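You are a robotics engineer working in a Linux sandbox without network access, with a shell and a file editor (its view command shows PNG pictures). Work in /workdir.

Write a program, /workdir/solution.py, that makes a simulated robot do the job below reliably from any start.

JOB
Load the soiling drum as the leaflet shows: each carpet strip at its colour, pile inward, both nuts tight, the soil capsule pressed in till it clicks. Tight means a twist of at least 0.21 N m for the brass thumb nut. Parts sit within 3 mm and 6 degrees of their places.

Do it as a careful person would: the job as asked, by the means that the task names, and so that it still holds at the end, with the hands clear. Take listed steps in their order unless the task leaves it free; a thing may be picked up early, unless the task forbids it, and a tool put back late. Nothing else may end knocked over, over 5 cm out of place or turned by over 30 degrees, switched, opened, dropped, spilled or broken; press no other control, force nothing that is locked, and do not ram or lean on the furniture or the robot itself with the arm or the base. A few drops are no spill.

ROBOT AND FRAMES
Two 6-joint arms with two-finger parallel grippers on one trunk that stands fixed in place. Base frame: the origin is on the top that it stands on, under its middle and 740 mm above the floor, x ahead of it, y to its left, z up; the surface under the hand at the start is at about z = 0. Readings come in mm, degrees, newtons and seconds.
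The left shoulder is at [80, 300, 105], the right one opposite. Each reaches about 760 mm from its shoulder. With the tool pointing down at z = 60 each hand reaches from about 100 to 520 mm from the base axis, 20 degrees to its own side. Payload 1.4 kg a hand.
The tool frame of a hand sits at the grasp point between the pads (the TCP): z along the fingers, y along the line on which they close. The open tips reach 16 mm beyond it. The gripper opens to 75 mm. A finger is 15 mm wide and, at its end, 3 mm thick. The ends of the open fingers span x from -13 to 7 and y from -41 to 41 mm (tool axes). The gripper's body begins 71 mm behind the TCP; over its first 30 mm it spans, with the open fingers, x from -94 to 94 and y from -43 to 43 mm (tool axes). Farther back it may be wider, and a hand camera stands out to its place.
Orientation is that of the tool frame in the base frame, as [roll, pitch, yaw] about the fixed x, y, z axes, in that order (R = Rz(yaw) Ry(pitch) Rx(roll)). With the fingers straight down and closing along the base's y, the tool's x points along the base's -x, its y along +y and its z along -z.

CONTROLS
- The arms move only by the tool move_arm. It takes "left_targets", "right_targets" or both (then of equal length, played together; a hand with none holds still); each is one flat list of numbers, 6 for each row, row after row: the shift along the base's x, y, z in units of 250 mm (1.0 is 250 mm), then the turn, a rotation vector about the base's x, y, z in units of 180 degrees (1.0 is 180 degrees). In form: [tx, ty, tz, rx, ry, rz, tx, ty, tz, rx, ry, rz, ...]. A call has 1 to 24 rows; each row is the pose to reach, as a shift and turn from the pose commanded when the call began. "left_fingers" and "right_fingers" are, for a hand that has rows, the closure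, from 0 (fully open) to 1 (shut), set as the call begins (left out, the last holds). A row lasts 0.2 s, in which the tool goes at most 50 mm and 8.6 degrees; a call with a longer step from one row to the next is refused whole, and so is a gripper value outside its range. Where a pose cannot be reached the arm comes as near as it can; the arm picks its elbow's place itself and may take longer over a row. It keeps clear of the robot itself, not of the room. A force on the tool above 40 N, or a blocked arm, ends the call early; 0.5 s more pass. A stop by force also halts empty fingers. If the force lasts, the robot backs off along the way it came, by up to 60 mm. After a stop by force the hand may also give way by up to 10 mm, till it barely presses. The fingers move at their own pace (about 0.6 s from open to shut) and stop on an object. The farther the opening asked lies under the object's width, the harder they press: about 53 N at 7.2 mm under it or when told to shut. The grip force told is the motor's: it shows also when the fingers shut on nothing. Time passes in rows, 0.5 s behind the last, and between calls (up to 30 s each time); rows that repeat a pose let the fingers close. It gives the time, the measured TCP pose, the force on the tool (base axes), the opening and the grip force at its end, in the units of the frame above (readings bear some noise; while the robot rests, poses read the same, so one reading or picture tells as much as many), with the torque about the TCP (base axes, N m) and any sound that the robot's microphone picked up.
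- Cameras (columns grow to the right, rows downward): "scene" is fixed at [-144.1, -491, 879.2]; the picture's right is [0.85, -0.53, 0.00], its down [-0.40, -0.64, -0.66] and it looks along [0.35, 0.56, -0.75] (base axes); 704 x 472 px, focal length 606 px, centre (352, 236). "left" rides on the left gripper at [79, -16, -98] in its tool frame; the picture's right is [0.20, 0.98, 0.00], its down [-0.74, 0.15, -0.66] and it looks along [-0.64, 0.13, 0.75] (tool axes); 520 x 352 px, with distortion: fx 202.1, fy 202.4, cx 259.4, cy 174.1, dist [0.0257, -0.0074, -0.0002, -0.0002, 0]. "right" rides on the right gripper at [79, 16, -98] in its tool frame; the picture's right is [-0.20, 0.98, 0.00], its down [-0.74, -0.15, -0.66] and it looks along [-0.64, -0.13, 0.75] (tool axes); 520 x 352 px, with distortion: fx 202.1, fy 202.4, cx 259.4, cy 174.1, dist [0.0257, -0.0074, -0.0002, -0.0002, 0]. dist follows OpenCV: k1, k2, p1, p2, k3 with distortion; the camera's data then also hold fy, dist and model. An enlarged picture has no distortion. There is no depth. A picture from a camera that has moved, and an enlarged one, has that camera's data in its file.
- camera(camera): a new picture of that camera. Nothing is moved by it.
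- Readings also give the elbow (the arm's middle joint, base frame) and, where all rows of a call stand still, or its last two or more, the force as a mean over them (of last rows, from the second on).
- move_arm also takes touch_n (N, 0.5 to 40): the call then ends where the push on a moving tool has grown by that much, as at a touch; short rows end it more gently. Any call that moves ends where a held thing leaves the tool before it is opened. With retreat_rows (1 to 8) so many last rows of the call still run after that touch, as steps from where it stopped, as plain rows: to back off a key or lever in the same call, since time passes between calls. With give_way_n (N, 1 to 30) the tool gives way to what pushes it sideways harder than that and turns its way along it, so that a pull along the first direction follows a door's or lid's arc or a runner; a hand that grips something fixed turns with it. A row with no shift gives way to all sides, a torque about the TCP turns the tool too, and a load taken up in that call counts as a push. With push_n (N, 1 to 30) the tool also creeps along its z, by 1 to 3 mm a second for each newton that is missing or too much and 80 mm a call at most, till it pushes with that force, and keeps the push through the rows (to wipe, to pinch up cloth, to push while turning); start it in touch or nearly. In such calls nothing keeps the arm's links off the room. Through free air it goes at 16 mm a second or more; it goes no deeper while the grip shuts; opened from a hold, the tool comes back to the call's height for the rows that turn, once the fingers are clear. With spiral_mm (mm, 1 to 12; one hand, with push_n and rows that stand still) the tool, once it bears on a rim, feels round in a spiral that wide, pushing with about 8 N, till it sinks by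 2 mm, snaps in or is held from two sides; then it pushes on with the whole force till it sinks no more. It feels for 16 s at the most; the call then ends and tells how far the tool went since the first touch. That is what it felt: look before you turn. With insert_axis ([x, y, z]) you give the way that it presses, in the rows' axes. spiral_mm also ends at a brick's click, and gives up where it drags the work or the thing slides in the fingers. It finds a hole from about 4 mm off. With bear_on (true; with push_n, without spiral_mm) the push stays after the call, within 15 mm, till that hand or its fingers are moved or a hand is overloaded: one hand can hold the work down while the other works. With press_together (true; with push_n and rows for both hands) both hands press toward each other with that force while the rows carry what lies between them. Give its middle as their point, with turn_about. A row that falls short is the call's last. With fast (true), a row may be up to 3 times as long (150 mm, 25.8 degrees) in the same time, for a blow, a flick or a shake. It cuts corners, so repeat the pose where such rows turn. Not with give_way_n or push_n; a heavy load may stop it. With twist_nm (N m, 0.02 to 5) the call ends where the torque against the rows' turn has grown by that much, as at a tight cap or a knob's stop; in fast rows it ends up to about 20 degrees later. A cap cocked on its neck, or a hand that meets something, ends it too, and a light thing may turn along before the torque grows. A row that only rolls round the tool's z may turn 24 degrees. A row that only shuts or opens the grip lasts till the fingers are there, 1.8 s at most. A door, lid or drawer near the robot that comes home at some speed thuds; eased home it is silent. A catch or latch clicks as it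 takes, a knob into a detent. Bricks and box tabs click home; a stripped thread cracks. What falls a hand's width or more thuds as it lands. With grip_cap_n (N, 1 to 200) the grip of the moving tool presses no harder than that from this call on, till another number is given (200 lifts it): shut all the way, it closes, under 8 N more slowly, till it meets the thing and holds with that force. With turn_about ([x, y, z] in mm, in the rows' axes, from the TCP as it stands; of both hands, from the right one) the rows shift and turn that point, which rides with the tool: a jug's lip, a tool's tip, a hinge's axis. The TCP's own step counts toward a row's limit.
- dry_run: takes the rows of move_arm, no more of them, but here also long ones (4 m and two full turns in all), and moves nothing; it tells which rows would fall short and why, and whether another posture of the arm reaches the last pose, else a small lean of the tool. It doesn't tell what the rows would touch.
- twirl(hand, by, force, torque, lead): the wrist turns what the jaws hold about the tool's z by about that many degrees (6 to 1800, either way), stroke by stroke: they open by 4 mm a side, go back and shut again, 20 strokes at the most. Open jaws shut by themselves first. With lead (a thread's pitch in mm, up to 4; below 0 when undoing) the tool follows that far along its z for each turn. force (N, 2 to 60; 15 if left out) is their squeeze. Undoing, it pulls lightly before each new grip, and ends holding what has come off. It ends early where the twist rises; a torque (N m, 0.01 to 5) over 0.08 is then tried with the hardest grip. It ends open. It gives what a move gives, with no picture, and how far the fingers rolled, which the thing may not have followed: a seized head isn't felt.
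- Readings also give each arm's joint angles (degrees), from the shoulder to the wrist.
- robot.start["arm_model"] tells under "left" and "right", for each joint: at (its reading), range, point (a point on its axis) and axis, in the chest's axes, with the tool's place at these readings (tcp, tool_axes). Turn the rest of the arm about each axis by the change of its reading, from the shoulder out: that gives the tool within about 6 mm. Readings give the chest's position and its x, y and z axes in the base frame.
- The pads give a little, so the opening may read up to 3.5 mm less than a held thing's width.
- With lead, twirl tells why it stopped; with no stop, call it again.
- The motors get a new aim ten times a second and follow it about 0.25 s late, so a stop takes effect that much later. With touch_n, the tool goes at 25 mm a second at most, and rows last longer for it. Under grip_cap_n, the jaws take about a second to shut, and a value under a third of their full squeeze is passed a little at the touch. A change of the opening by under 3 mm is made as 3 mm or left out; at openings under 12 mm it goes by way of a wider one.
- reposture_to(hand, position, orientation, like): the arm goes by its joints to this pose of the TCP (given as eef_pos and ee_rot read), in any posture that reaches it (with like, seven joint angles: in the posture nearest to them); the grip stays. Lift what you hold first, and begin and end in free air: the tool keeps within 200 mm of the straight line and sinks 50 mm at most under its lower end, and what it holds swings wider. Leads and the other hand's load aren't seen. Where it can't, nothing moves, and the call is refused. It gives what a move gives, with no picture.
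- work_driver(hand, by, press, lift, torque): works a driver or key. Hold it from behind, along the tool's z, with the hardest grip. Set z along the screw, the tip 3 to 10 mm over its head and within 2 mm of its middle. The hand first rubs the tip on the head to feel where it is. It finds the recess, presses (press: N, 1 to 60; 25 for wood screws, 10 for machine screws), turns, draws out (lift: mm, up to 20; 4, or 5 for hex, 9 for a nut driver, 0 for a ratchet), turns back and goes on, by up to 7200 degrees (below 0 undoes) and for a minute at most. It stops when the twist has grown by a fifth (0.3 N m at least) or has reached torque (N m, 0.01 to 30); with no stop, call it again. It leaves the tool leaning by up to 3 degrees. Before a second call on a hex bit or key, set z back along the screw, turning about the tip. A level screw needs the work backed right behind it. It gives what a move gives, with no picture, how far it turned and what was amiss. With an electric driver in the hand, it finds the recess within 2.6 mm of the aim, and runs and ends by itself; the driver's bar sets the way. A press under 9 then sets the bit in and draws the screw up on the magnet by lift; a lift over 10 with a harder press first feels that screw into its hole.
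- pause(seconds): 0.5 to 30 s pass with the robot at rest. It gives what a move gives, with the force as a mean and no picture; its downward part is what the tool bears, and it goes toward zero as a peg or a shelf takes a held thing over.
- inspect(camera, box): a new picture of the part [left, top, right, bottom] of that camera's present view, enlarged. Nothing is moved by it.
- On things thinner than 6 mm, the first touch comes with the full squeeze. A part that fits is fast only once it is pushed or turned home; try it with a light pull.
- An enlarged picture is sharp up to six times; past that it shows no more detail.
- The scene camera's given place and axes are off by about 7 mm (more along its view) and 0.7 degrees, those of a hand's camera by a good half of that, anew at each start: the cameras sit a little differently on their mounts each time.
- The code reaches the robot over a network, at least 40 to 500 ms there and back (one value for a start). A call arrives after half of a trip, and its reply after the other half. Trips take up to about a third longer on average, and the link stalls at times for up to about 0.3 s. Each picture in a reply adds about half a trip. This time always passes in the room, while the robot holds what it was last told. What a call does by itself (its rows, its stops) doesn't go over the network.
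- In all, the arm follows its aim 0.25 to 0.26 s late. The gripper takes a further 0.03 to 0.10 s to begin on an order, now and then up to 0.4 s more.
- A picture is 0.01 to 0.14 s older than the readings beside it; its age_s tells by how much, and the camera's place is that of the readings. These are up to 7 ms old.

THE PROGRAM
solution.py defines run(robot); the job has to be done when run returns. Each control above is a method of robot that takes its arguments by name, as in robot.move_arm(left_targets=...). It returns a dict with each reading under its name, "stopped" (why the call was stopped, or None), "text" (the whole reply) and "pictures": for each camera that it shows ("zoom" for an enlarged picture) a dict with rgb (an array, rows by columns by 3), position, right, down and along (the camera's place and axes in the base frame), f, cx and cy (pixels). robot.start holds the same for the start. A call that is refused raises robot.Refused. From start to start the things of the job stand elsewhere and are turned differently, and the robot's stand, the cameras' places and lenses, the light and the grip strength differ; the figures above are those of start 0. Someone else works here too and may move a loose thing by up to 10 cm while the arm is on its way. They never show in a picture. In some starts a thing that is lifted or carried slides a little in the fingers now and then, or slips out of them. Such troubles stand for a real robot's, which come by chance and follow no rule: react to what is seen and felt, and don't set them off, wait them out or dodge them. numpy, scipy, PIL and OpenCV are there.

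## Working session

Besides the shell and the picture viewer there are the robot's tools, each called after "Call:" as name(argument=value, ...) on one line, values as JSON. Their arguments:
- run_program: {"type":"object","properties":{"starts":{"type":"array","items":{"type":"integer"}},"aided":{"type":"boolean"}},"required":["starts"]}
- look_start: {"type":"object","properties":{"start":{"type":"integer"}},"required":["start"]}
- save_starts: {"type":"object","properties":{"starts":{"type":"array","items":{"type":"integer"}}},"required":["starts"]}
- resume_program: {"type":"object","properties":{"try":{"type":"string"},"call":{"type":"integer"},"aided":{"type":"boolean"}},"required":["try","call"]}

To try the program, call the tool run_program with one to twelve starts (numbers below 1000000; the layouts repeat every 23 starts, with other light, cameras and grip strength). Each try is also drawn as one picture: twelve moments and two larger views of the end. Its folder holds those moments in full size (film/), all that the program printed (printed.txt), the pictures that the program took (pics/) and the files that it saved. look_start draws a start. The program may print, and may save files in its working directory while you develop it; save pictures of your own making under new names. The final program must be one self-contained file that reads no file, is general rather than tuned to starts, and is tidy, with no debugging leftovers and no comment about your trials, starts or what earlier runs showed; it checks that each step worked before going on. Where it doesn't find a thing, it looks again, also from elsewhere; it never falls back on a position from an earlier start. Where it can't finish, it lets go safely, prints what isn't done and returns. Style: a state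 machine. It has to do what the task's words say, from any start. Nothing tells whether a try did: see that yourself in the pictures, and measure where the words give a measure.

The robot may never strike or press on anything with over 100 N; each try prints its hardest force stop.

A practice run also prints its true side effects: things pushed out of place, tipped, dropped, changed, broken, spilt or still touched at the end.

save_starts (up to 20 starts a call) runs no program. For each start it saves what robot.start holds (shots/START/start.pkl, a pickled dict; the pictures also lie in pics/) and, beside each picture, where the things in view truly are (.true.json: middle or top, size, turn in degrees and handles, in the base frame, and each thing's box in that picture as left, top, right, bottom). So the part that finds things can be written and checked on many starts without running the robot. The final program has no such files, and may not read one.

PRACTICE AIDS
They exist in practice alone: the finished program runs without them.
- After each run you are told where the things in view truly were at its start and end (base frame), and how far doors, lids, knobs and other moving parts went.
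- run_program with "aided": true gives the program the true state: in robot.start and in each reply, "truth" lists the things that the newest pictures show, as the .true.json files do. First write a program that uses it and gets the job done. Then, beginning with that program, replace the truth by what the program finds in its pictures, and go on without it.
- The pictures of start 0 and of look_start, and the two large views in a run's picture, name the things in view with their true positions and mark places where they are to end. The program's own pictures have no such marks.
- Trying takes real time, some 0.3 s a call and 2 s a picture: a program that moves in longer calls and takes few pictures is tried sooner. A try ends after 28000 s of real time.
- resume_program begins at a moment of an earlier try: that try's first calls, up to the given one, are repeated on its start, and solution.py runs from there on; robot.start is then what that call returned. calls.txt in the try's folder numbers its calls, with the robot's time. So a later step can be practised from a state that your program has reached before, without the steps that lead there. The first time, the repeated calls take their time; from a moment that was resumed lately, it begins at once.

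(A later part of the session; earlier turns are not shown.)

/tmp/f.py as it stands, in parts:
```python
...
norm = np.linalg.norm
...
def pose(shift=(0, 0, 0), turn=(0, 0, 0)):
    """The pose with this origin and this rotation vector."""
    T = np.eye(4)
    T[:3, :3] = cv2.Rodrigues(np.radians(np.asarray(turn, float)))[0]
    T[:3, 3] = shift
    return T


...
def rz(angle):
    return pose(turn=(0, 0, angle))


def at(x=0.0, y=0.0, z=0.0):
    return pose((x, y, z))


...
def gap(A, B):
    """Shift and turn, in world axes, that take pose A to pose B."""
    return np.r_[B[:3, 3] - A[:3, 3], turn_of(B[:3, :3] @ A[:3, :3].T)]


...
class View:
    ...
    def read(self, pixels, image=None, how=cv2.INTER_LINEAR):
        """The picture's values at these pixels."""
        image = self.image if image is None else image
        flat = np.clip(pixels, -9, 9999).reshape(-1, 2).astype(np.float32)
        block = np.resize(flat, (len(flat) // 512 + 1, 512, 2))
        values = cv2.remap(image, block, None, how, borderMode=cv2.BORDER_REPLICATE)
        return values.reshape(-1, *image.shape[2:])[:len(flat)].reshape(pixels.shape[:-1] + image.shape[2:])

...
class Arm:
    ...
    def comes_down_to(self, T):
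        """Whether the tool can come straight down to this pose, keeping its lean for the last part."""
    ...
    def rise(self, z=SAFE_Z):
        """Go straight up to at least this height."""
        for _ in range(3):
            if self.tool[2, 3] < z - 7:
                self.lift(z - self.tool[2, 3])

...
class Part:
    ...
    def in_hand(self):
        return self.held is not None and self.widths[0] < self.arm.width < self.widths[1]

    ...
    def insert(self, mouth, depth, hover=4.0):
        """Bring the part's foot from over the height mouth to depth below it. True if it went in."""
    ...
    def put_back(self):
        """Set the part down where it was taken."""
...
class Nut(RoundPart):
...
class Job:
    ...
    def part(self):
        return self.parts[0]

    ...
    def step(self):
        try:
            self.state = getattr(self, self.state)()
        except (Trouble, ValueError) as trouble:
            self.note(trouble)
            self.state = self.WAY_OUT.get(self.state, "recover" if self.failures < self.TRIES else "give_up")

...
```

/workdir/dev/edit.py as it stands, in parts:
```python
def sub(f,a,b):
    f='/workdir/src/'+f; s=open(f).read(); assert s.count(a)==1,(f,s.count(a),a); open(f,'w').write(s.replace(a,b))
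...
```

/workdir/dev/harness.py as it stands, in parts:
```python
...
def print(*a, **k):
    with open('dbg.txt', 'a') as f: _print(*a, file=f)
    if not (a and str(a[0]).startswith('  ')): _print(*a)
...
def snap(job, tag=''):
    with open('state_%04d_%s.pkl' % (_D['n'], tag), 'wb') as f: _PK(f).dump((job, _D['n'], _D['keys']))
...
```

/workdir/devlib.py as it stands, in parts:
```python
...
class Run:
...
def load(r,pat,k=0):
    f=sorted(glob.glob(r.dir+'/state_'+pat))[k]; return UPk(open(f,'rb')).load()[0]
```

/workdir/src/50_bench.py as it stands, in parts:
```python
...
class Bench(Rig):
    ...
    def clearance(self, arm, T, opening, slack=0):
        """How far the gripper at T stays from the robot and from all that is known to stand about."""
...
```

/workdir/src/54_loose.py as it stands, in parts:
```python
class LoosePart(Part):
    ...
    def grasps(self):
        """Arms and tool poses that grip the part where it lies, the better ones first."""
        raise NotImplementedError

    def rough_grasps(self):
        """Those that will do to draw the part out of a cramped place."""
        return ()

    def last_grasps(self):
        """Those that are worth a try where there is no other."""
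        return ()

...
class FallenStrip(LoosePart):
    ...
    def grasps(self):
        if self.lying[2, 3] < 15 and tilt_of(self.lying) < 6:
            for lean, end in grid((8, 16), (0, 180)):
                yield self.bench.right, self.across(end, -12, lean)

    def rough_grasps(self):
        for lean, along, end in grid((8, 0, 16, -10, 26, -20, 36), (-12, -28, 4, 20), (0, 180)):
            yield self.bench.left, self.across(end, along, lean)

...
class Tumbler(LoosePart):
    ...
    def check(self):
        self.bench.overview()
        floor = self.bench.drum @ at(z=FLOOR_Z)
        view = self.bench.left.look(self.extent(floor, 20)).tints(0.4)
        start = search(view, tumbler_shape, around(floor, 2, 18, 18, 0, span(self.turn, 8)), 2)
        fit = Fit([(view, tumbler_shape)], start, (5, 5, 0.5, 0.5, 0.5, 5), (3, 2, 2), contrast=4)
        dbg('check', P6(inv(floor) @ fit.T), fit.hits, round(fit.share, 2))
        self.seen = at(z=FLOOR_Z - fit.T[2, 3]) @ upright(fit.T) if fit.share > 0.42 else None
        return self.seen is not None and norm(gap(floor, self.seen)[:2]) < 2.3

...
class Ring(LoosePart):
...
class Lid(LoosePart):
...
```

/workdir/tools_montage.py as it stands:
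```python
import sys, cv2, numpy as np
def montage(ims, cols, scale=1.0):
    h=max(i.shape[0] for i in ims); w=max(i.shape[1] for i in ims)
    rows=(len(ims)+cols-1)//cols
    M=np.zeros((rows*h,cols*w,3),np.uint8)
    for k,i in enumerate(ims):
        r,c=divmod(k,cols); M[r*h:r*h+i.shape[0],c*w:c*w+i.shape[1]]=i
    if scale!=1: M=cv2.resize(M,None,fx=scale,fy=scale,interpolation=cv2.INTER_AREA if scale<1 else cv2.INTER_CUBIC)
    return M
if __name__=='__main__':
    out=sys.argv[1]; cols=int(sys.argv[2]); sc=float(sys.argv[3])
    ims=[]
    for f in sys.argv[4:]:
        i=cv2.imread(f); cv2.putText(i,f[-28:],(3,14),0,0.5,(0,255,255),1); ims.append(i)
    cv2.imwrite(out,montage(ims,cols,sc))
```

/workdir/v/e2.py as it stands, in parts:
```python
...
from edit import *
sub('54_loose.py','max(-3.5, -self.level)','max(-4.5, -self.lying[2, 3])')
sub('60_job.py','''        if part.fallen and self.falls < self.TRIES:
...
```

Call:
run_program(starts=[222,504,527,550,573,596,619,642,521,544], aided=true)

```text
start 222: the program ran to its end; ended at 151 s after 98 calls; force stops 0; side effects: none; picture: runs/066_start222/film.png
truly, at the start (base frame, mm): cream carpet strip middle [312.0, 285.0, 48.0], turned -90.0 degrees; red carpet strip middle [312.0, 375.0, 48.0], turned -90.0 degrees; cream carpet strip middle [358.0, 285.0, 48.0], turned -90.0 degrees; red carpet strip middle [358.0, 375.0, 48.0], turned -90.0 degrees; cream carpet strip middle [404.0, 285.0, 48.0], turned -90.0 degrees; red carpet strip middle [404.0, 375.0, 48.0], turned -90.0 degrees; studded tumbler middle [138.0, -210.0, 19.0], turned -88.0 degrees; orange seal ring middle [393.0, 552.0, 8.0], turned -96.0 degrees; clear drum lid middle [375.0, -149.0, 17.0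], turned -92.0 degrees; brass thumb nut middle [129.0, -18.0, 10.0], turned -54.0 degrees; brass thumb nut middle [232.0, -174.0, 10.0], turned -112.0 degrees; soil capsule middle [240.0, 440.0, 34.0], turned -90.0 degrees; notebook middle [575.0, -370.0, 7.0], turned -86.0 degrees; soiling drum middle [295.0, 110.0, 61.0], turned -90.0 degrees; leaflet middle [591.0, 135.0, 133.0], turned -90.0 degrees
truly, at the end (base frame, mm): cream carpet strip middle [312.0, 285.0, 48.0], turned -90.0 degrees; red carpet strip middle [312.0, 375.0, 48.0], turned -90.0 degrees; studded tumbler middle [159.0, -129.0, 19.0], turned -33.0 degrees; orange seal ring middle [393.0, 552.0, 8.0], turned -96.0 degrees; clear drum lid middle [375.0, -149.0, 17.0], turned -92.0 degrees; brass thumb nut middle [129.0, -18.0, 10.0], turned -54.0 degrees; brass thumb nut middle [232.0, -174.0, 10.0], turned -112.0 degrees; soiling drum middle [295.0, 110.0, 61.0], turned -90.0 degrees; notebook middle [575.0, -370.0, 7.0], turned -86.0 degrees
DONE place 1
real 183 s cpu 12 s calls 98 robot 150 s

start 504: the program ran to its end; ended at 165 s after 101 calls; force stops 0; side effects: none; picture: runs/066_start504/film.png
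truly, at the start (base frame, mm): cream carpet strip middle [312.0, 285.0, 48.0], turned -90.0 degrees; red carpet strip middle [312.0, 375.0, 48.0], turned -90.0 degrees; cream carpet strip middle [358.0, 285.0, 48.0], turned -90.0 degrees; red carpet strip middle [358.0, 375.0, 48.0], turned -90.0 degrees; cream carpet strip middle [404.0, 285.0, 48.0], turned -90.0 degrees; red carpet strip middle [404.0, 375.0, 48.0], turned -90.0 degrees; studded tumbler middle [137.0, -224.0, 19.0], turned -91.0 degrees; orange seal ring middle [389.0, 564.0, 8.0], turned -94.0 degrees; clear drum lid middle [365.0, -140.0, 17.0], turned -90.0 degrees; brass thumb nut middle [156.0, -25.0, 10.0], turned -57.0 degrees; brass thumb nut middle [108.0, -109.0, 10.0], turned -98.0 degrees; soil capsule middle [240.0, 440.0, 34.0], turned -90.0 degrees; notebook middle [575.0, -370.0, 7.0], turned -86.0 degrees; soiling drum middle [295.0, 110.0, 61.0], turned -90.0 degrees; leaflet middle [584.0, 117.0, 133.0], turned -88.0 degrees
truly, at the end (base frame, mm): cream carpet strip middle [358.0, 285.0, 48.0], turned -90.0 degrees; red carpet strip middle [358.0, 375.0, 48.0], turned -90.0 degrees; cream carpet strip middle [404.0, 285.0, 48.0], turned -90.0 degrees; red carpet strip middle [404.0, 375.0, 48.0], turned -90.0 degrees; studded tumbler middle [197.0, -157.0, 19.0], turned -52.0 degrees; orange seal ring middle [389.0, 564.0, 8.0], turned -94.0 degrees; clear drum lid middle [365.0, -140.0, 17.0], turned -90.0 degrees; brass thumb nut middle [156.0, -25.0, 10.0], turned -57.0 degrees; brass thumb nut middle [108.0, -109.0, 10.0], turned -98.0 degrees; soiling drum middle [295.0, 110.0, 61.0], turned -90.0 degrees; notebook middle [575.0, -370.0, 7.0], turned -86.0 degrees
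DONE place 1
real 203 s cpu 16 s calls 101 robot 164 s

start 527: the program ran to its end; ended at 157 s after 105 calls; force stops 0; side effects: none; picture: runs/066_start527/film.png
truly, at the start (base frame, mm): cream carpet strip middle [312.0, 285.0, 48.0], turned -90.0 degrees; red carpet strip middle [312.0, 375.0, 48.0], turned -90.0 degrees; cream carpet strip middle [358.0, 285.0, 48.0], turned -90.0 degrees; red carpet strip middle [358.0, 375.0, 48.0], turned -90.0 degrees; cream carpet strip middle [404.0, 285.0, 48.0], turned -90.0 degrees; red carpet strip middle [404.0, 375.0, 48.0], turned -90.0 degrees; studded tumbler middle [137.0, -224.0, 19.0], turned -91.0 degrees; orange seal ring middle [389.0, 564.0, 8.0], turned -94.0 degrees; clear drum lid middle [365.0, -140.0, 17.0], turned -90.0 degrees; brass thumb nut middle [156.0, -25.0, 10.0], turned -57.0 degrees; brass thumb nut middle [108.0, -109.0, 10.0], turned -98.0 degrees; soil capsule middle [240.0, 440.0, 34.0], turned -90.0 degrees; notebook middle [575.0, -370.0, 7.0], turned -86.0 degrees; soiling drum middle [295.0, 110.0, 61.0], turned -90.0 degrees; leaflet middle [584.0, 117.0, 133.0], turned -88.0 degrees
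truly, at the end (base frame, mm): cream carpet strip middle [312.0, 285.0, 48.0], turned -90.0 degrees; red carpet strip middle [312.0, 375.0, 48.0], turned -90.0 degrees; red carpet strip middle [404.0, 375.0, 48.0], turned -90.0 degrees; studded tumbler middle [198.0, -157.0, 19.0], turned -52.0 degrees; orange seal ring middle [389.0, 564.0, 8.0], turned -94.0 degrees; clear drum lid middle [365.0, -140.0, 17.0], turned -90.0 degrees; brass thumb nut middle [156.0, -25.0, 10.0], turned -57.0 degrees; brass thumb nut middle [108.0, -109.0, 10.0], turned -98.0 degrees; soiling drum middle [295.0, 110.0, 61.0], turned -90.0 degrees; notebook middle [575.0, -370.0, 7.0], turned -86.0 degrees
DONE place 1
real 193 s cpu 15 s calls 105 robot 157 s

start 550: the program ran to its end; ended at 160 s after 100 calls; force stops 0; side effects: none; picture: runs/066_start550/film.png
truly, at the start (base frame, mm): cream carpet strip middle [312.0, 285.0, 48.0], turned -90.0 degrees; red carpet strip middle [312.0, 375.0, 48.0], turned -90.0 degrees; cream carpet strip middle [358.0, 285.0, 48.0], turned -90.0 degrees; red carpet strip middle [358.0, 375.0, 48.0], turned -90.0 degrees; cream carpet strip middle [404.0, 285.0, 48.0], turned -90.0 degrees; red carpet strip middle [404.0, 375.0, 48.0], turned -90.0 degrees; studded tumbler middle [137.0, -224.0, 19.0], turned -91.0 degrees; orange seal ring middle [389.0, 564.0, 8.0], turned -94.0 degrees; clear drum lid middle [365.0, -140.0, 17.0], turned -90.0 degrees; brass thumb nut middle [156.0, -25.0, 10.0], turned -57.0 degrees; brass thumb nut middle [108.0, -109.0, 10.0], turned -98.0 degrees; soil capsule middle [240.0, 440.0, 34.0], turned -90.0 degrees; notebook middle [575.0, -370.0, 7.0], turned -86.0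 degrees; soiling drum middle [295.0, 110.0, 61.0], turned -90.0 degrees; leaflet middle [584.0, 117.0, 133.0], turned -88.0 degrees
truly, at the end (base frame, mm): cream carpet strip middle [312.0, 285.0, 48.0], turned -90.0 degrees; red carpet strip middle [312.0, 375.0, 48.0], turned -90.0 degrees; studded tumbler middle [199.0, -159.0, 19.0], turned -52.0 degrees; orange seal ring middle [389.0, 564.0, 8.0], turned -94.0 degrees; clear drum lid middle [365.0, -140.0, 17.0], turned -90.0 degrees; brass thumb nut middle [156.0, -25.0, 10.0], turned -57.0 degrees; brass thumb nut middle [108.0, -109.0, 10.0], turned -98.0 degrees; soiling drum middle [295.0, 110.0, 61.0], turned -90.0 degrees; notebook middle [575.0, -370.0, 7.0], turned -86.0 degrees
DONE place 1
real 197 s cpu 15 s calls 100 robot 160 s

start 573: the program ran to its end; ended at 182 s after 103 calls; force stops 0; side effects: none; picture: runs/066_start573/film.png
truly, at the start (base frame, mm): cream carpet strip middle [312.0, 285.0, 48.0], turned -90.0 degrees; red carpet strip middle [312.0, 375.0, 48.0], turned -90.0 degrees; cream carpet strip middle [358.0, 285.0, 48.0], turned -90.0 degrees; red carpet strip middle [358.0, 375.0, 48.0], turned -90.0 degrees; cream carpet strip middle [404.0, 285.0, 48.0], turned -90.0 degrees; red carpet strip middle [404.0, 375.0, 48.0], turned -90.0 degrees; studded tumbler middle [137.0, -224.0, 19.0], turned -91.0 degrees; orange seal ring middle [389.0, 564.0, 8.0], turned -94.0 degrees; clear drum lid middle [365.0, -140.0, 17.0], turned -90.0 degrees; brass thumb nut middle [156.0, -25.0, 10.0], turned -57.0 degrees; brass thumb nut middle [108.0, -109.0, 10.0], turned -98.0 degrees; soil capsule middle [240.0, 440.0, 34.0], turned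 -90.0 degrees; notebook middle [575.0, -370.0, 7.0], turned -86.0 degrees; soiling drum middle [295.0, 110.0, 61.0], turned -90.0 degrees; leaflet middle [584.0, 117.0, 133.0], turned -88.0 degrees
truly, at the end (base frame, mm): red carpet strip middle [312.0, 375.0, 48.0], turned -90.0 degrees; cream carpet strip middle [358.0, 285.0, 48.0], turned -90.0 degrees; red carpet strip middle [358.0, 375.0, 48.0], turned -90.0 degrees; cream carpet strip middle [404.0, 285.0, 48.0], turned -90.0 degrees; red carpet strip middle [404.0, 375.0, 48.0], turned -90.0 degrees; studded tumbler middle [179.0, -159.0, 19.0], turned -48.0 degrees; orange seal ring middle [389.0, 564.0, 8.0], turned -94.0 degrees; clear drum lid middle [365.0, -140.0, 17.0], turned -90.0 degrees; brass thumb nut middle [156.0, -25.0, 10.0], turned -57.0 degrees; brass thumb nut middle [108.0, -109.0, 10.0], turned -98.0 degrees; soil capsule middle [240.0, 440.0, 34.0], turned -90.0 degrees; soiling drum middle [295.0, 110.0, 61.0], turned -90.0 degrees; notebook middle [575.0, -370.0, 7.0], turned -86.0 degrees
DONE place 1
real 201 s cpu 15 s calls 103 robot 181 s

start 596: the program ran to its end; ended at 161 s after 107 calls; force stops 0; side effects: none; picture: runs/066_start596/film.png
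truly, at the start (base frame, mm): cream carpet strip middle [312.0, 285.0, 48.0], turned -90.0 degrees; red carpet strip middle [312.0, 375.0, 48.0], turned -90.0 degrees; cream carpet strip middle [358.0, 285.0, 48.0], turned -90.0 degrees; red carpet strip middle [358.0, 375.0, 48.0], turned -90.0 degrees; cream carpet strip middle [404.0, 285.0, 48.0], turned -90.0 degrees; red carpet strip middle [404.0, 375.0, 48.0], turned -90.0 degrees; studded tumbler middle [137.0, -224.0, 19.0], turned -91.0 degrees; orange seal ring middle [389.0, 564.0, 8.0], turned -94.0 degrees; clear drum lid middle [365.0, -140.0, 17.0], turned -90.0 degrees; brass thumb nut middle [156.0, -25.0, 10.0], turned -57.0 degrees; brass thumb nut middle [108.0, -109.0, 10.0], turned -98.0 degrees; soil capsule middle [240.0, 440.0, 34.0], turned -90.0 degrees; notebook middle [575.0, -370.0, 7.0], turned -86.0 degrees; soiling drum middle [295.0, 110.0, 61.0], turned -90.0 degrees; leaflet middle [584.0, 117.0, 133.0], turned -88.0 degrees
truly, at the end (base frame, mm): red carpet strip middle [312.0, 375.0, 48.0], turned -90.0 degrees; cream carpet strip middle [404.0, 285.0, 48.0], turned -90.0 degrees; red carpet strip middle [404.0, 375.0, 48.0], turned -90.0 degrees; studded tumbler middle [195.0, -160.0, 19.0], turned -50.0 degrees; orange seal ring middle [389.0, 564.0, 8.0], turned -94.0 degrees; clear drum lid middle [365.0, -140.0, 17.0], turned -90.0 degrees; brass thumb nut middle [156.0, -25.0, 10.0], turned -57.0 degrees; brass thumb nut middle [108.0, -109.0, 10.0], turned -98.0 degrees; soil capsule middle [240.0, 440.0, 34.0], turned -90.0 degrees; soiling drum middle [295.0, 110.0, 61.0], turned -90.0 degrees; notebook middle [575.0, -370.0, 7.0], turned -86.0 degrees
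DONE place 1
real 200 s cpu 16 s calls 107 robot 161 s

start 619: the program ran to its end; ended at 168 s after 103 calls; force stops 0; side effects: none; picture: runs/066_start619/film.png
truly, at the start (base frame, mm): cream carpet strip middle [312.0, 285.0, 48.0], turned -90.0 degrees; red carpet strip middle [312.0, 375.0, 48.0], turned -90.0 degrees; cream carpet strip middle [358.0, 285.0, 48.0], turned -90.0 degrees; red carpet strip middle [358.0, 375.0, 48.0], turned -90.0 degrees; cream carpet strip middle [404.0, 285.0, 48.0], turned -90.0 degrees; red carpet strip middle [404.0, 375.0, 48.0], turned -90.0 degrees; studded tumbler middle [137.0, -224.0, 19.0], turned -91.0 degrees; orange seal ring middle [389.0, 564.0, 8.0], turned -94.0 degrees; clear drum lid middle [365.0, -140.0, 17.0], turned -90.0 degrees; brass thumb nut middle [156.0, -25.0, 10.0], turned -57.0 degrees; brass thumb nut middle [108.0, -109.0, 10.0], turned -98.0 degrees; soil capsule middle [240.0, 440.0, 34.0], turned -90.0 degrees; notebook middle [575.0, -370.0, 7.0], turned -86.0 degrees; soiling drum middle [295.0, 110.0, 61.0], turned -90.0 degrees; leaflet middle [584.0, 117.0, 133.0], turned -88.0 degrees
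truly, at the end (base frame, mm): cream carpet strip middle [312.0, 285.0, 48.0], turned -90.0 degrees; red carpet strip middle [312.0, 375.0, 48.0], turned -90.0 degrees; cream carpet strip middle [358.0, 285.0, 48.0], turned -90.0 degrees; red carpet strip middle [358.0, 375.0, 48.0], turned -90.0 degrees; cream carpet strip middle [404.0, 285.0, 48.0], turned -90.0 degrees; red carpet strip middle [404.0, 375.0, 48.0], turned -90.0 degrees; studded tumbler middle [198.0, -158.0, 19.0], turned -51.0 degrees; orange seal ring middle [389.0, 564.0, 8.0], turned -94.0 degrees; clear drum lid middle [365.0, -140.0, 17.0], turned -90.0 degrees; brass thumb nut middle [156.0, -25.0, 10.0], turned -57.0 degrees; brass thumb nut middle [108.0, -109.0, 10.0], turned -98.0 degrees; soil capsule middle [240.0, 440.0, 34.0], turned -90.0 degrees; soiling drum middle [295.0, 110.0, 61.0], turned -90.0 degrees; notebook middle [575.0, -370.0, 7.0], turned -86.0 degrees
DONE place 1
real 197 s cpu 15 s calls 103 robot 168 s

start 642: the program ran to its end; ended at 204 s after 105 calls; force stops 0; side effects: none; picture: runs/066_start642/film.png
truly, at the start (base frame, mm): cream carpet strip middle [312.0, 285.0, 48.0], turned -90.0 degrees; red carpet strip middle [312.0, 375.0, 48.0], turned -90.0 degrees; cream carpet strip middle [358.0, 285.0, 48.0], turned -90.0 degrees; red carpet strip middle [358.0, 375.0, 48.0], turned -90.0 degrees; cream carpet strip middle [404.0, 285.0, 48.0], turned -90.0 degrees; red carpet strip middle [404.0, 375.0, 48.0], turned -90.0 degrees; studded tumbler middle [137.0, -224.0, 19.0], turned -91.0 degrees; orange seal ring middle [389.0, 564.0, 8.0], turned -94.0 degrees; clear drum lid middle [365.0, -140.0, 17.0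], turned -90.0 degrees; brass thumb nut middle [156.0, -25.0, 10.0], turned -57.0 degrees; brass thumb nut middle [108.0, -109.0, 10.0], turned -98.0 degrees; soil capsule middle [240.0, 440.0, 34.0], turned -90.0 degrees; notebook middle [575.0, -370.0, 7.0], turned -86.0 degrees; soiling drum middle [295.0, 110.0, 61.0], turned -90.0 degrees; leaflet middle [584.0, 117.0, 133.0], turned -88.0 degrees
truly, at the end (base frame, mm): cream carpet strip middle [312.0, 285.0, 48.0], turned -90.0 degrees; red carpet strip middle [312.0, 375.0, 48.0], turned -90.0 degrees; cream carpet strip middle [358.0, 285.0, 48.0], turned -90.0 degrees; red carpet strip middle [358.0, 375.0, 48.0], turned -90.0 degrees; cream carpet strip middle [404.0, 285.0, 48.0], turned -90.0 degrees; red carpet strip middle [404.0, 375.0, 48.0], turned -90.0 degrees; studded tumbler middle [181.0, -158.0, 19.0], turned -46.0 degrees; orange seal ring middle [389.0, 564.0, 8.0], turned -94.0 degrees; clear drum lid middle [365.0, -140.0, 17.0], turned -90.0 degrees; brass thumb nut middle [156.0, -25.0, 10.0], turned -57.0 degrees; brass thumb nut middle [108.0, -109.0, 10.0], turned -98.0 degrees; soil capsule middle [240.0, 440.0, 34.0], turned -90.0 degrees; soiling drum middle [295.0, 110.0, 61.0], turned -90.0 degrees; notebook middle [575.0, -370.0, 7.0], turned -86.0 degrees
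DONE place 1
real 214 s cpu 16 s calls 105 robot 204 s

start 521: the program ran to its end; ended at 153 s after 100 calls; force stops 0; side effects: none; picture: runs/066_start521/film.png
truly, at the start (base frame, mm): cream carpet strip middle [312.0, 285.0, 48.0], turned -90.0 degrees; red carpet strip middle [312.0, 375.0, 48.0], turned -90.0 degrees; cream carpet strip middle [358.0, 285.0, 48.0], turned -90.0 degrees; red carpet strip middle [358.0, 375.0, 48.0], turned -90.0 degrees; cream carpet strip middle [404.0, 285.0, 48.0], turned -90.0 degrees; red carpet strip middle [404.0, 375.0, 48.0], turned -90.0 degrees; studded tumbler middle [138.0, -210.0, 19.0], turned -88.0 degrees; orange seal ring middle [393.0, 552.0, 8.0], turned -96.0 degrees; clear drum lid middle [375.0, -149.0, 17.0], turned -92.0 degrees; brass thumb nut middle [129.0, -18.0, 10.0], turned -54.0 degrees; brass thumb nut middle [232.0, -174.0, 10.0], turned -112.0 degrees; soil capsule middle [240.0, 440.0, 34.0], turned -90.0 degrees; notebook middle [575.0, -370.0, 7.0], turned -86.0 degrees; soiling drum middle [295.0, 110.0, 61.0], turned -90.0 degrees; leaflet middle [591.0, 135.0, 133.0], turned -90.0 degrees
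truly, at the end (base frame, mm): cream carpet strip middle [312.0, 285.0, 48.0], turned -90.0 degrees; red carpet strip middle [312.0, 375.0, 48.0], turned -90.0 degrees; cream carpet strip middle [358.0, 285.0, 48.0], turned -90.0 degrees; red carpet strip middle [358.0, 375.0, 48.0], turned -90.0 degrees; cream carpet strip middle [404.0, 285.0, 48.0], turned -90.0 degrees; red carpet strip middle [404.0, 375.0, 48.0], turned -90.0 degrees; studded tumbler middle [162.0, -127.0, 19.0], turned -32.0 degrees; orange seal ring middle [393.0, 552.0, 8.0], turned -96.0 degrees; clear drum lid middle [375.0, -149.0, 17.0], turned -92.0 degrees; brass thumb nut middle [129.0, -18.0, 10.0], turned -54.0 degrees; brass thumb nut middle [232.0, -174.0, 10.0], turned -112.0 degrees; soil capsule middle [240.0, 440.0, 34.0], turned -90.0 degrees; soiling drum middle [295.0, 110.0, 61.0], turned -90.0 degrees; notebook middle [575.0, -370.0, 7.0], turned -86.0 degrees
DONE place 1
real 186 s cpu 12 s calls 100 robot 153 s

start 544: the program ran to its end; ended at 174 s after 103 calls; force stops 0; side effects: none; picture: runs/066_start544/film.png
truly, at the start (base frame, mm): cream carpet strip middle [312.0, 285.0, 48.0], turned -90.0 degrees; red carpet strip middle [312.0, 375.0, 48.0], turned -90.0 degrees; cream carpet strip middle [358.0, 285.0, 48.0], turned -90.0 degrees; red carpet strip middle [358.0, 375.0, 48.0], turned -90.0 degrees; cream carpet strip middle [404.0, 285.0, 48.0], turned -90.0 degrees; red carpet strip middle [404.0, 375.0, 48.0], turned -90.0 degrees; studded tumbler middle [138.0, -210.0, 19.0], turned -88.0 degrees; orange seal ring middle [393.0, 552.0, 8.0], turned -96.0 degrees; clear drum lid middle [375.0, -149.0, 17.0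], turned -92.0 degrees; brass thumb nut middle [129.0, -18.0, 10.0], turned -54.0 degrees; brass thumb nut middle [232.0, -174.0, 10.0], turned -112.0 degrees; soil capsule middle [240.0, 440.0, 34.0], turned -90.0 degrees; notebook middle [575.0, -370.0, 7.0], turned -86.0 degrees; soiling drum middle [295.0, 110.0, 61.0], turned -90.0 degrees; leaflet middle [591.0, 135.0, 133.0], turned -90.0 degrees
truly, at the end (base frame, mm): cream carpet strip middle [312.0, 285.0, 48.0], turned -90.0 degrees; red carpet strip middle [312.0, 375.0, 48.0], turned -90.0 degrees; cream carpet strip middle [358.0, 285.0, 48.0], turned -90.0 degrees; red carpet strip middle [358.0, 375.0, 48.0], turned -90.0 degrees; studded tumbler middle [141.0, -130.0, 19.0], turned -26.0 degrees; clear drum lid middle [375.0, -149.0, 17.0], turned -92.0 degrees; brass thumb nut middle [129.0, -18.0, 10.0], turned -54.0 degrees; brass thumb nut middle [232.0, -174.0, 10.0], turned -112.0 degrees; soiling drum middle [295.0, 110.0, 61.0], turned -90.0 degrees; notebook middle [575.0, -370.0, 7.0], turned -86.0 degrees
DONE place 1
real 198 s cpu 13 s calls 103 robot 174 s
```

```bash
cd /workdir && for d in runs/066_*; do echo "$d $(grep -c 'fit tumbler' $d/dbg.txt) $(grep ' grasp ' $d/dbg.txt | head -1 | python3 -c "
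import sys,re
print(re.sub(r'(\d+\.\d)\d+',r'\1',sys.stdin.read().strip()))")"; done; cat > dev/cover.py <<'E'
"""for each layout's true places: how far may the estimate be off before no grasp passes clearance+reach"""
import sys; sys.path.insert(0,'.')
from devlib import *
def dbg(*a): pass
r=Run('066_start573'); job=load(r,'*find*',0); b=job.bench
shift=b.drum[:3,3]-(295,110,0)
lid=Lid(b,b.right); ring=Ring(b,b.left); nut=Nut(b); tum=job.parts[0] if isinstance(job.parts[0],Tumbler) else Tumbler(b,b.left,b.right)
def ok(p,T):
    p.lying=T
    for kind,gs in (('G',p.grasps()),('r',p.rough_grasps()),('l',p.last_grasps())):
        for arm,G in gs:
            if b.clearance(arm,G,p.opening,18)>0 and arm.comes_down_to(G): return kind
    return '.'
which=sys.argv[1]
p,xs,ys={'tum':(tum,range(20,300,30),range(-320,90,25)),'nut':(nut,range(20,340,30),range(-270,160,25)),
 'lid':(lid,range(260,500,30),range(-270,0,30)),'ring':(ring,range(160,600,40),range(410,680,40))}[which]
print('    ',' '.join('%4d'%y for y in ys))
for x in xs: print('%4d'%x,' '.join('%4s'%''.join(ok(p,at(x,y,p.level)@pose(shift)@rz(a)) for a in ((0,40,80) if which=='tum' else (0,))) for y in ys),flush=True)
E
(timeout 500 python3 dev/cover.py tum > /tmp/tum.txt 2>&1 &  (timeout 250 python3 dev/cover.py nut; timeout 100 python3 dev/cover.py lid; timeout 100 python3 dev/cover.py ring) > /tmp/rest.txt 2>&1; wait); cat /tmp/tum.txt /tmp/rest.txt | cut -c1-150
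```

```text
runs/066_start222 6 [53 85s] grasp right True [ 119.0 -223.2   40.7 ] 3.8 0.0 0 1.4
runs/066_start504 6 [57 93s] grasp right True [ 132.0 -236.3   41.5] 3.6 0.0 0 7.6
runs/066_start521 7 [54 85s] grasp right True [ 119.9 -223.2   40.9] 4.0 0.0 0 0.4
runs/066_start527 7 [59 88s] grasp right True [ 131.5 -235.6   41.5] 3.6 0.0 0 8.6
runs/066_start544 7 [58 100s] grasp right True [ 118.1 -221.2   42.3] 4.0 0.0 6 2.3
runs/066_start550 6 [56 89s] grasp right True [ 131.4 -236.8   41.0] 3.6 0.0 0 8.2
runs/066_start573 6 [58 100s] grasp right True [ 130.5  -238.0   41.3] 3.3 0.0 0 2.3
runs/066_start596 6 [59 89s] grasp right True [ 132.2 -236.6   41.2] 3.6 0.0 0 8.3
runs/066_start619 6 [58 93s] grasp right True [ 129.6 -237.2   41.4] 3.3 0.0 0 7.3
runs/066_start642 7 [58 110s] grasp right True [ 130.3 -236.2   41.1] 3.3 0.0 0 7.2
     -320 -295 -270 -245 -220 -195 -170 -145 -120  -95  -70  -45  -20    5   30   55   80
  20  ...  ...  ...  ...  rr.  GrG  GrG  GGG  GGG  GGG  rrr  ...  ...  ...  ...  r..  rrG
  50  ...  ...  ...  ...  r..  GGG  GGG  GGG  GGG  GGG  rGG  rrr  .r.  ...  r.r  rrr  GGG
  80  ...  ...  ...  ...  ...  rGG  GGG  GGG  GGG  GGG  GGG  GGG  Grr  Grr  GGr  GGG  GGG
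 110  ...  ...  ...  ...  rGG  rGG  rGG  GGG  GGG  GGG  GGG  GGG  GGG  GGG  GGG  GGG  GGG
 140  GrG  rrr  rrr  GGr  GGG  GGG  GGG  GGG  GGG  GGG  GGG  GGG  GGG  GGG  GGG  GGG  GGG
 170  GrG  GGG  GGr  GGr  GGG  GGG  GGG  GGG  GGG  GGG  GGG  GGG  GGG  GGG  rrG  rrr  rr.
 200  GGG  GGG  GGr  GGG  GGG  GGG  GGG  GGG  GGG  GGG  GGG  GGG  GGG  Grr  .r.  ...  ...
 230  GGG  GGG  GGG  GGG  GGG  GGG  GGG  GGG  GGG  GGG  GGG  GGG  Grr  .rr  ...  ...  ...
 260  GGG  GGG  GGG  GGG  GGG  GGG  GGG  GGG  GGG  GGG  GGG  GGG  rrr  ...  ...  ...  ...
 290  GGG  GGG  GGG  GGG  GGG  GGG  GGG  GGG  GGG  GGG  GGG  GGr  rrr  ...  ...  ...  ...
     -270 -245 -220 -195 -170 -145 -120  -95  -70  -45  -20    5   30   55   80  105  130  155
  20    .    .    r    r    G    G    G    G    r    .    .    .    .    .    G    G    G    G
  50    .    .    .    r    G    G    G    G    G    r    .    .    .    G    G    G    G    G
  80    .    .    .    r    G    G    G    G    G    G    G    G    G    G    G    G    G    G
 110    .    .    r    G    G    G    G    G    G    G    G    G    G    G    G    G    G    G
 140    r    r    G    G    G    G    G    G    G    G    G    G    G    G    G    G    G    G
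 170    r    G    G    G    G    G    G    G    G    G    G    G    G    r    r    r    r    G
 200    G    G    G    G    G    G    G    G    G    G    G    G    r    r    .    .    .    .
 230    G    G    G    G    G    G    G    G    G    G    G    r    .    .    .    .    .    .
 260    G    G    G    G    G    G    G    G    G    G    r    .    .    .    .    .    .    .
 290    G    G    G    G    G    G    G    G    G    G    r    .    .    .    .    .    .    .
 320    G    G    G    G    G    G    G    G    G    G    r    .    .    .    .    .    .    .
     -270 -240 -210 -180 -150 -120  -90  -60  -30
 260    G    G    G    G    G    G    G    G    .
 290    G    G    G    G    G    G    G    G    .
 320    G    G    G    G    G    G    G    G    .
 350    G    G    G    G    G    G    G    G    G
 380    G    G    G    G    G    G    G    G    G
 410    G    G    G    G    G    G    G    G    G
 440    G    G    G    G    G    G    G    G    G
 470    G    G    G    G    G    G    G    G    G
      410  450  490  530  570  610  650
 160    G    G    G    G    G    G    G
 200    G    G    G    G    G    G    G
 240    G    G    G    G    G    G    G
 280    G    G    G    G    G    G    G
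 320    G    G    G    G    G    G    G
 360    G    G    G    G    G    G    G
 400    G    G    G    G    G    G    G
 440    G    G    G    G    G    G    G
 480    G    G    G    G    G    G    G
 520    G    G    G    G    G    G    G
 560    G    G    G    G    G    G    G
```

```bash
cd /workdir && python3 - <<'E'
import sys; sys.path.insert(0,'dev')
from edit import *
sub('54_loose.py','norm(gap(floor, self.seen)[:2]) < 2.3','norm(gap(floor, self.seen)[:2]) < 2.1')
E
cat > dev/mastnut.py <<'E'
def main(job):
    old=Nut.spots
    Nut.spots=lambda s,v:[p for p in old(s,v) if s.lying is not None and norm(p[:2]-s.lying[:2,3])<45 or s.lying is None and norm(p[:2]-s.bench.mast[:2])<118]
    while job.state!='end':
        if job.parts and isinstance(job.part,Strip):
            job.parts=[p for p in job.parts if isinstance(p,Nut)]
        if job.state=='place' or job.failures>6:
            if job.state=='place': job.part.arm.rise(job.part.carry_z)
            snap(job,'last'); print('DONE',job.state,job.failures)
            if job.part.in_hand(): job.part.put_back()
            return
        job.step()
E
python3 build.py mastnut; python3 -c "print([s for l in (5,14,18,17) for s in [s for s in range(700,900) if s%23==l][:3]])"
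```

```text
[718, 741, 764, 704, 727, 750, 708, 731, 754, 707, 730, 753]
```

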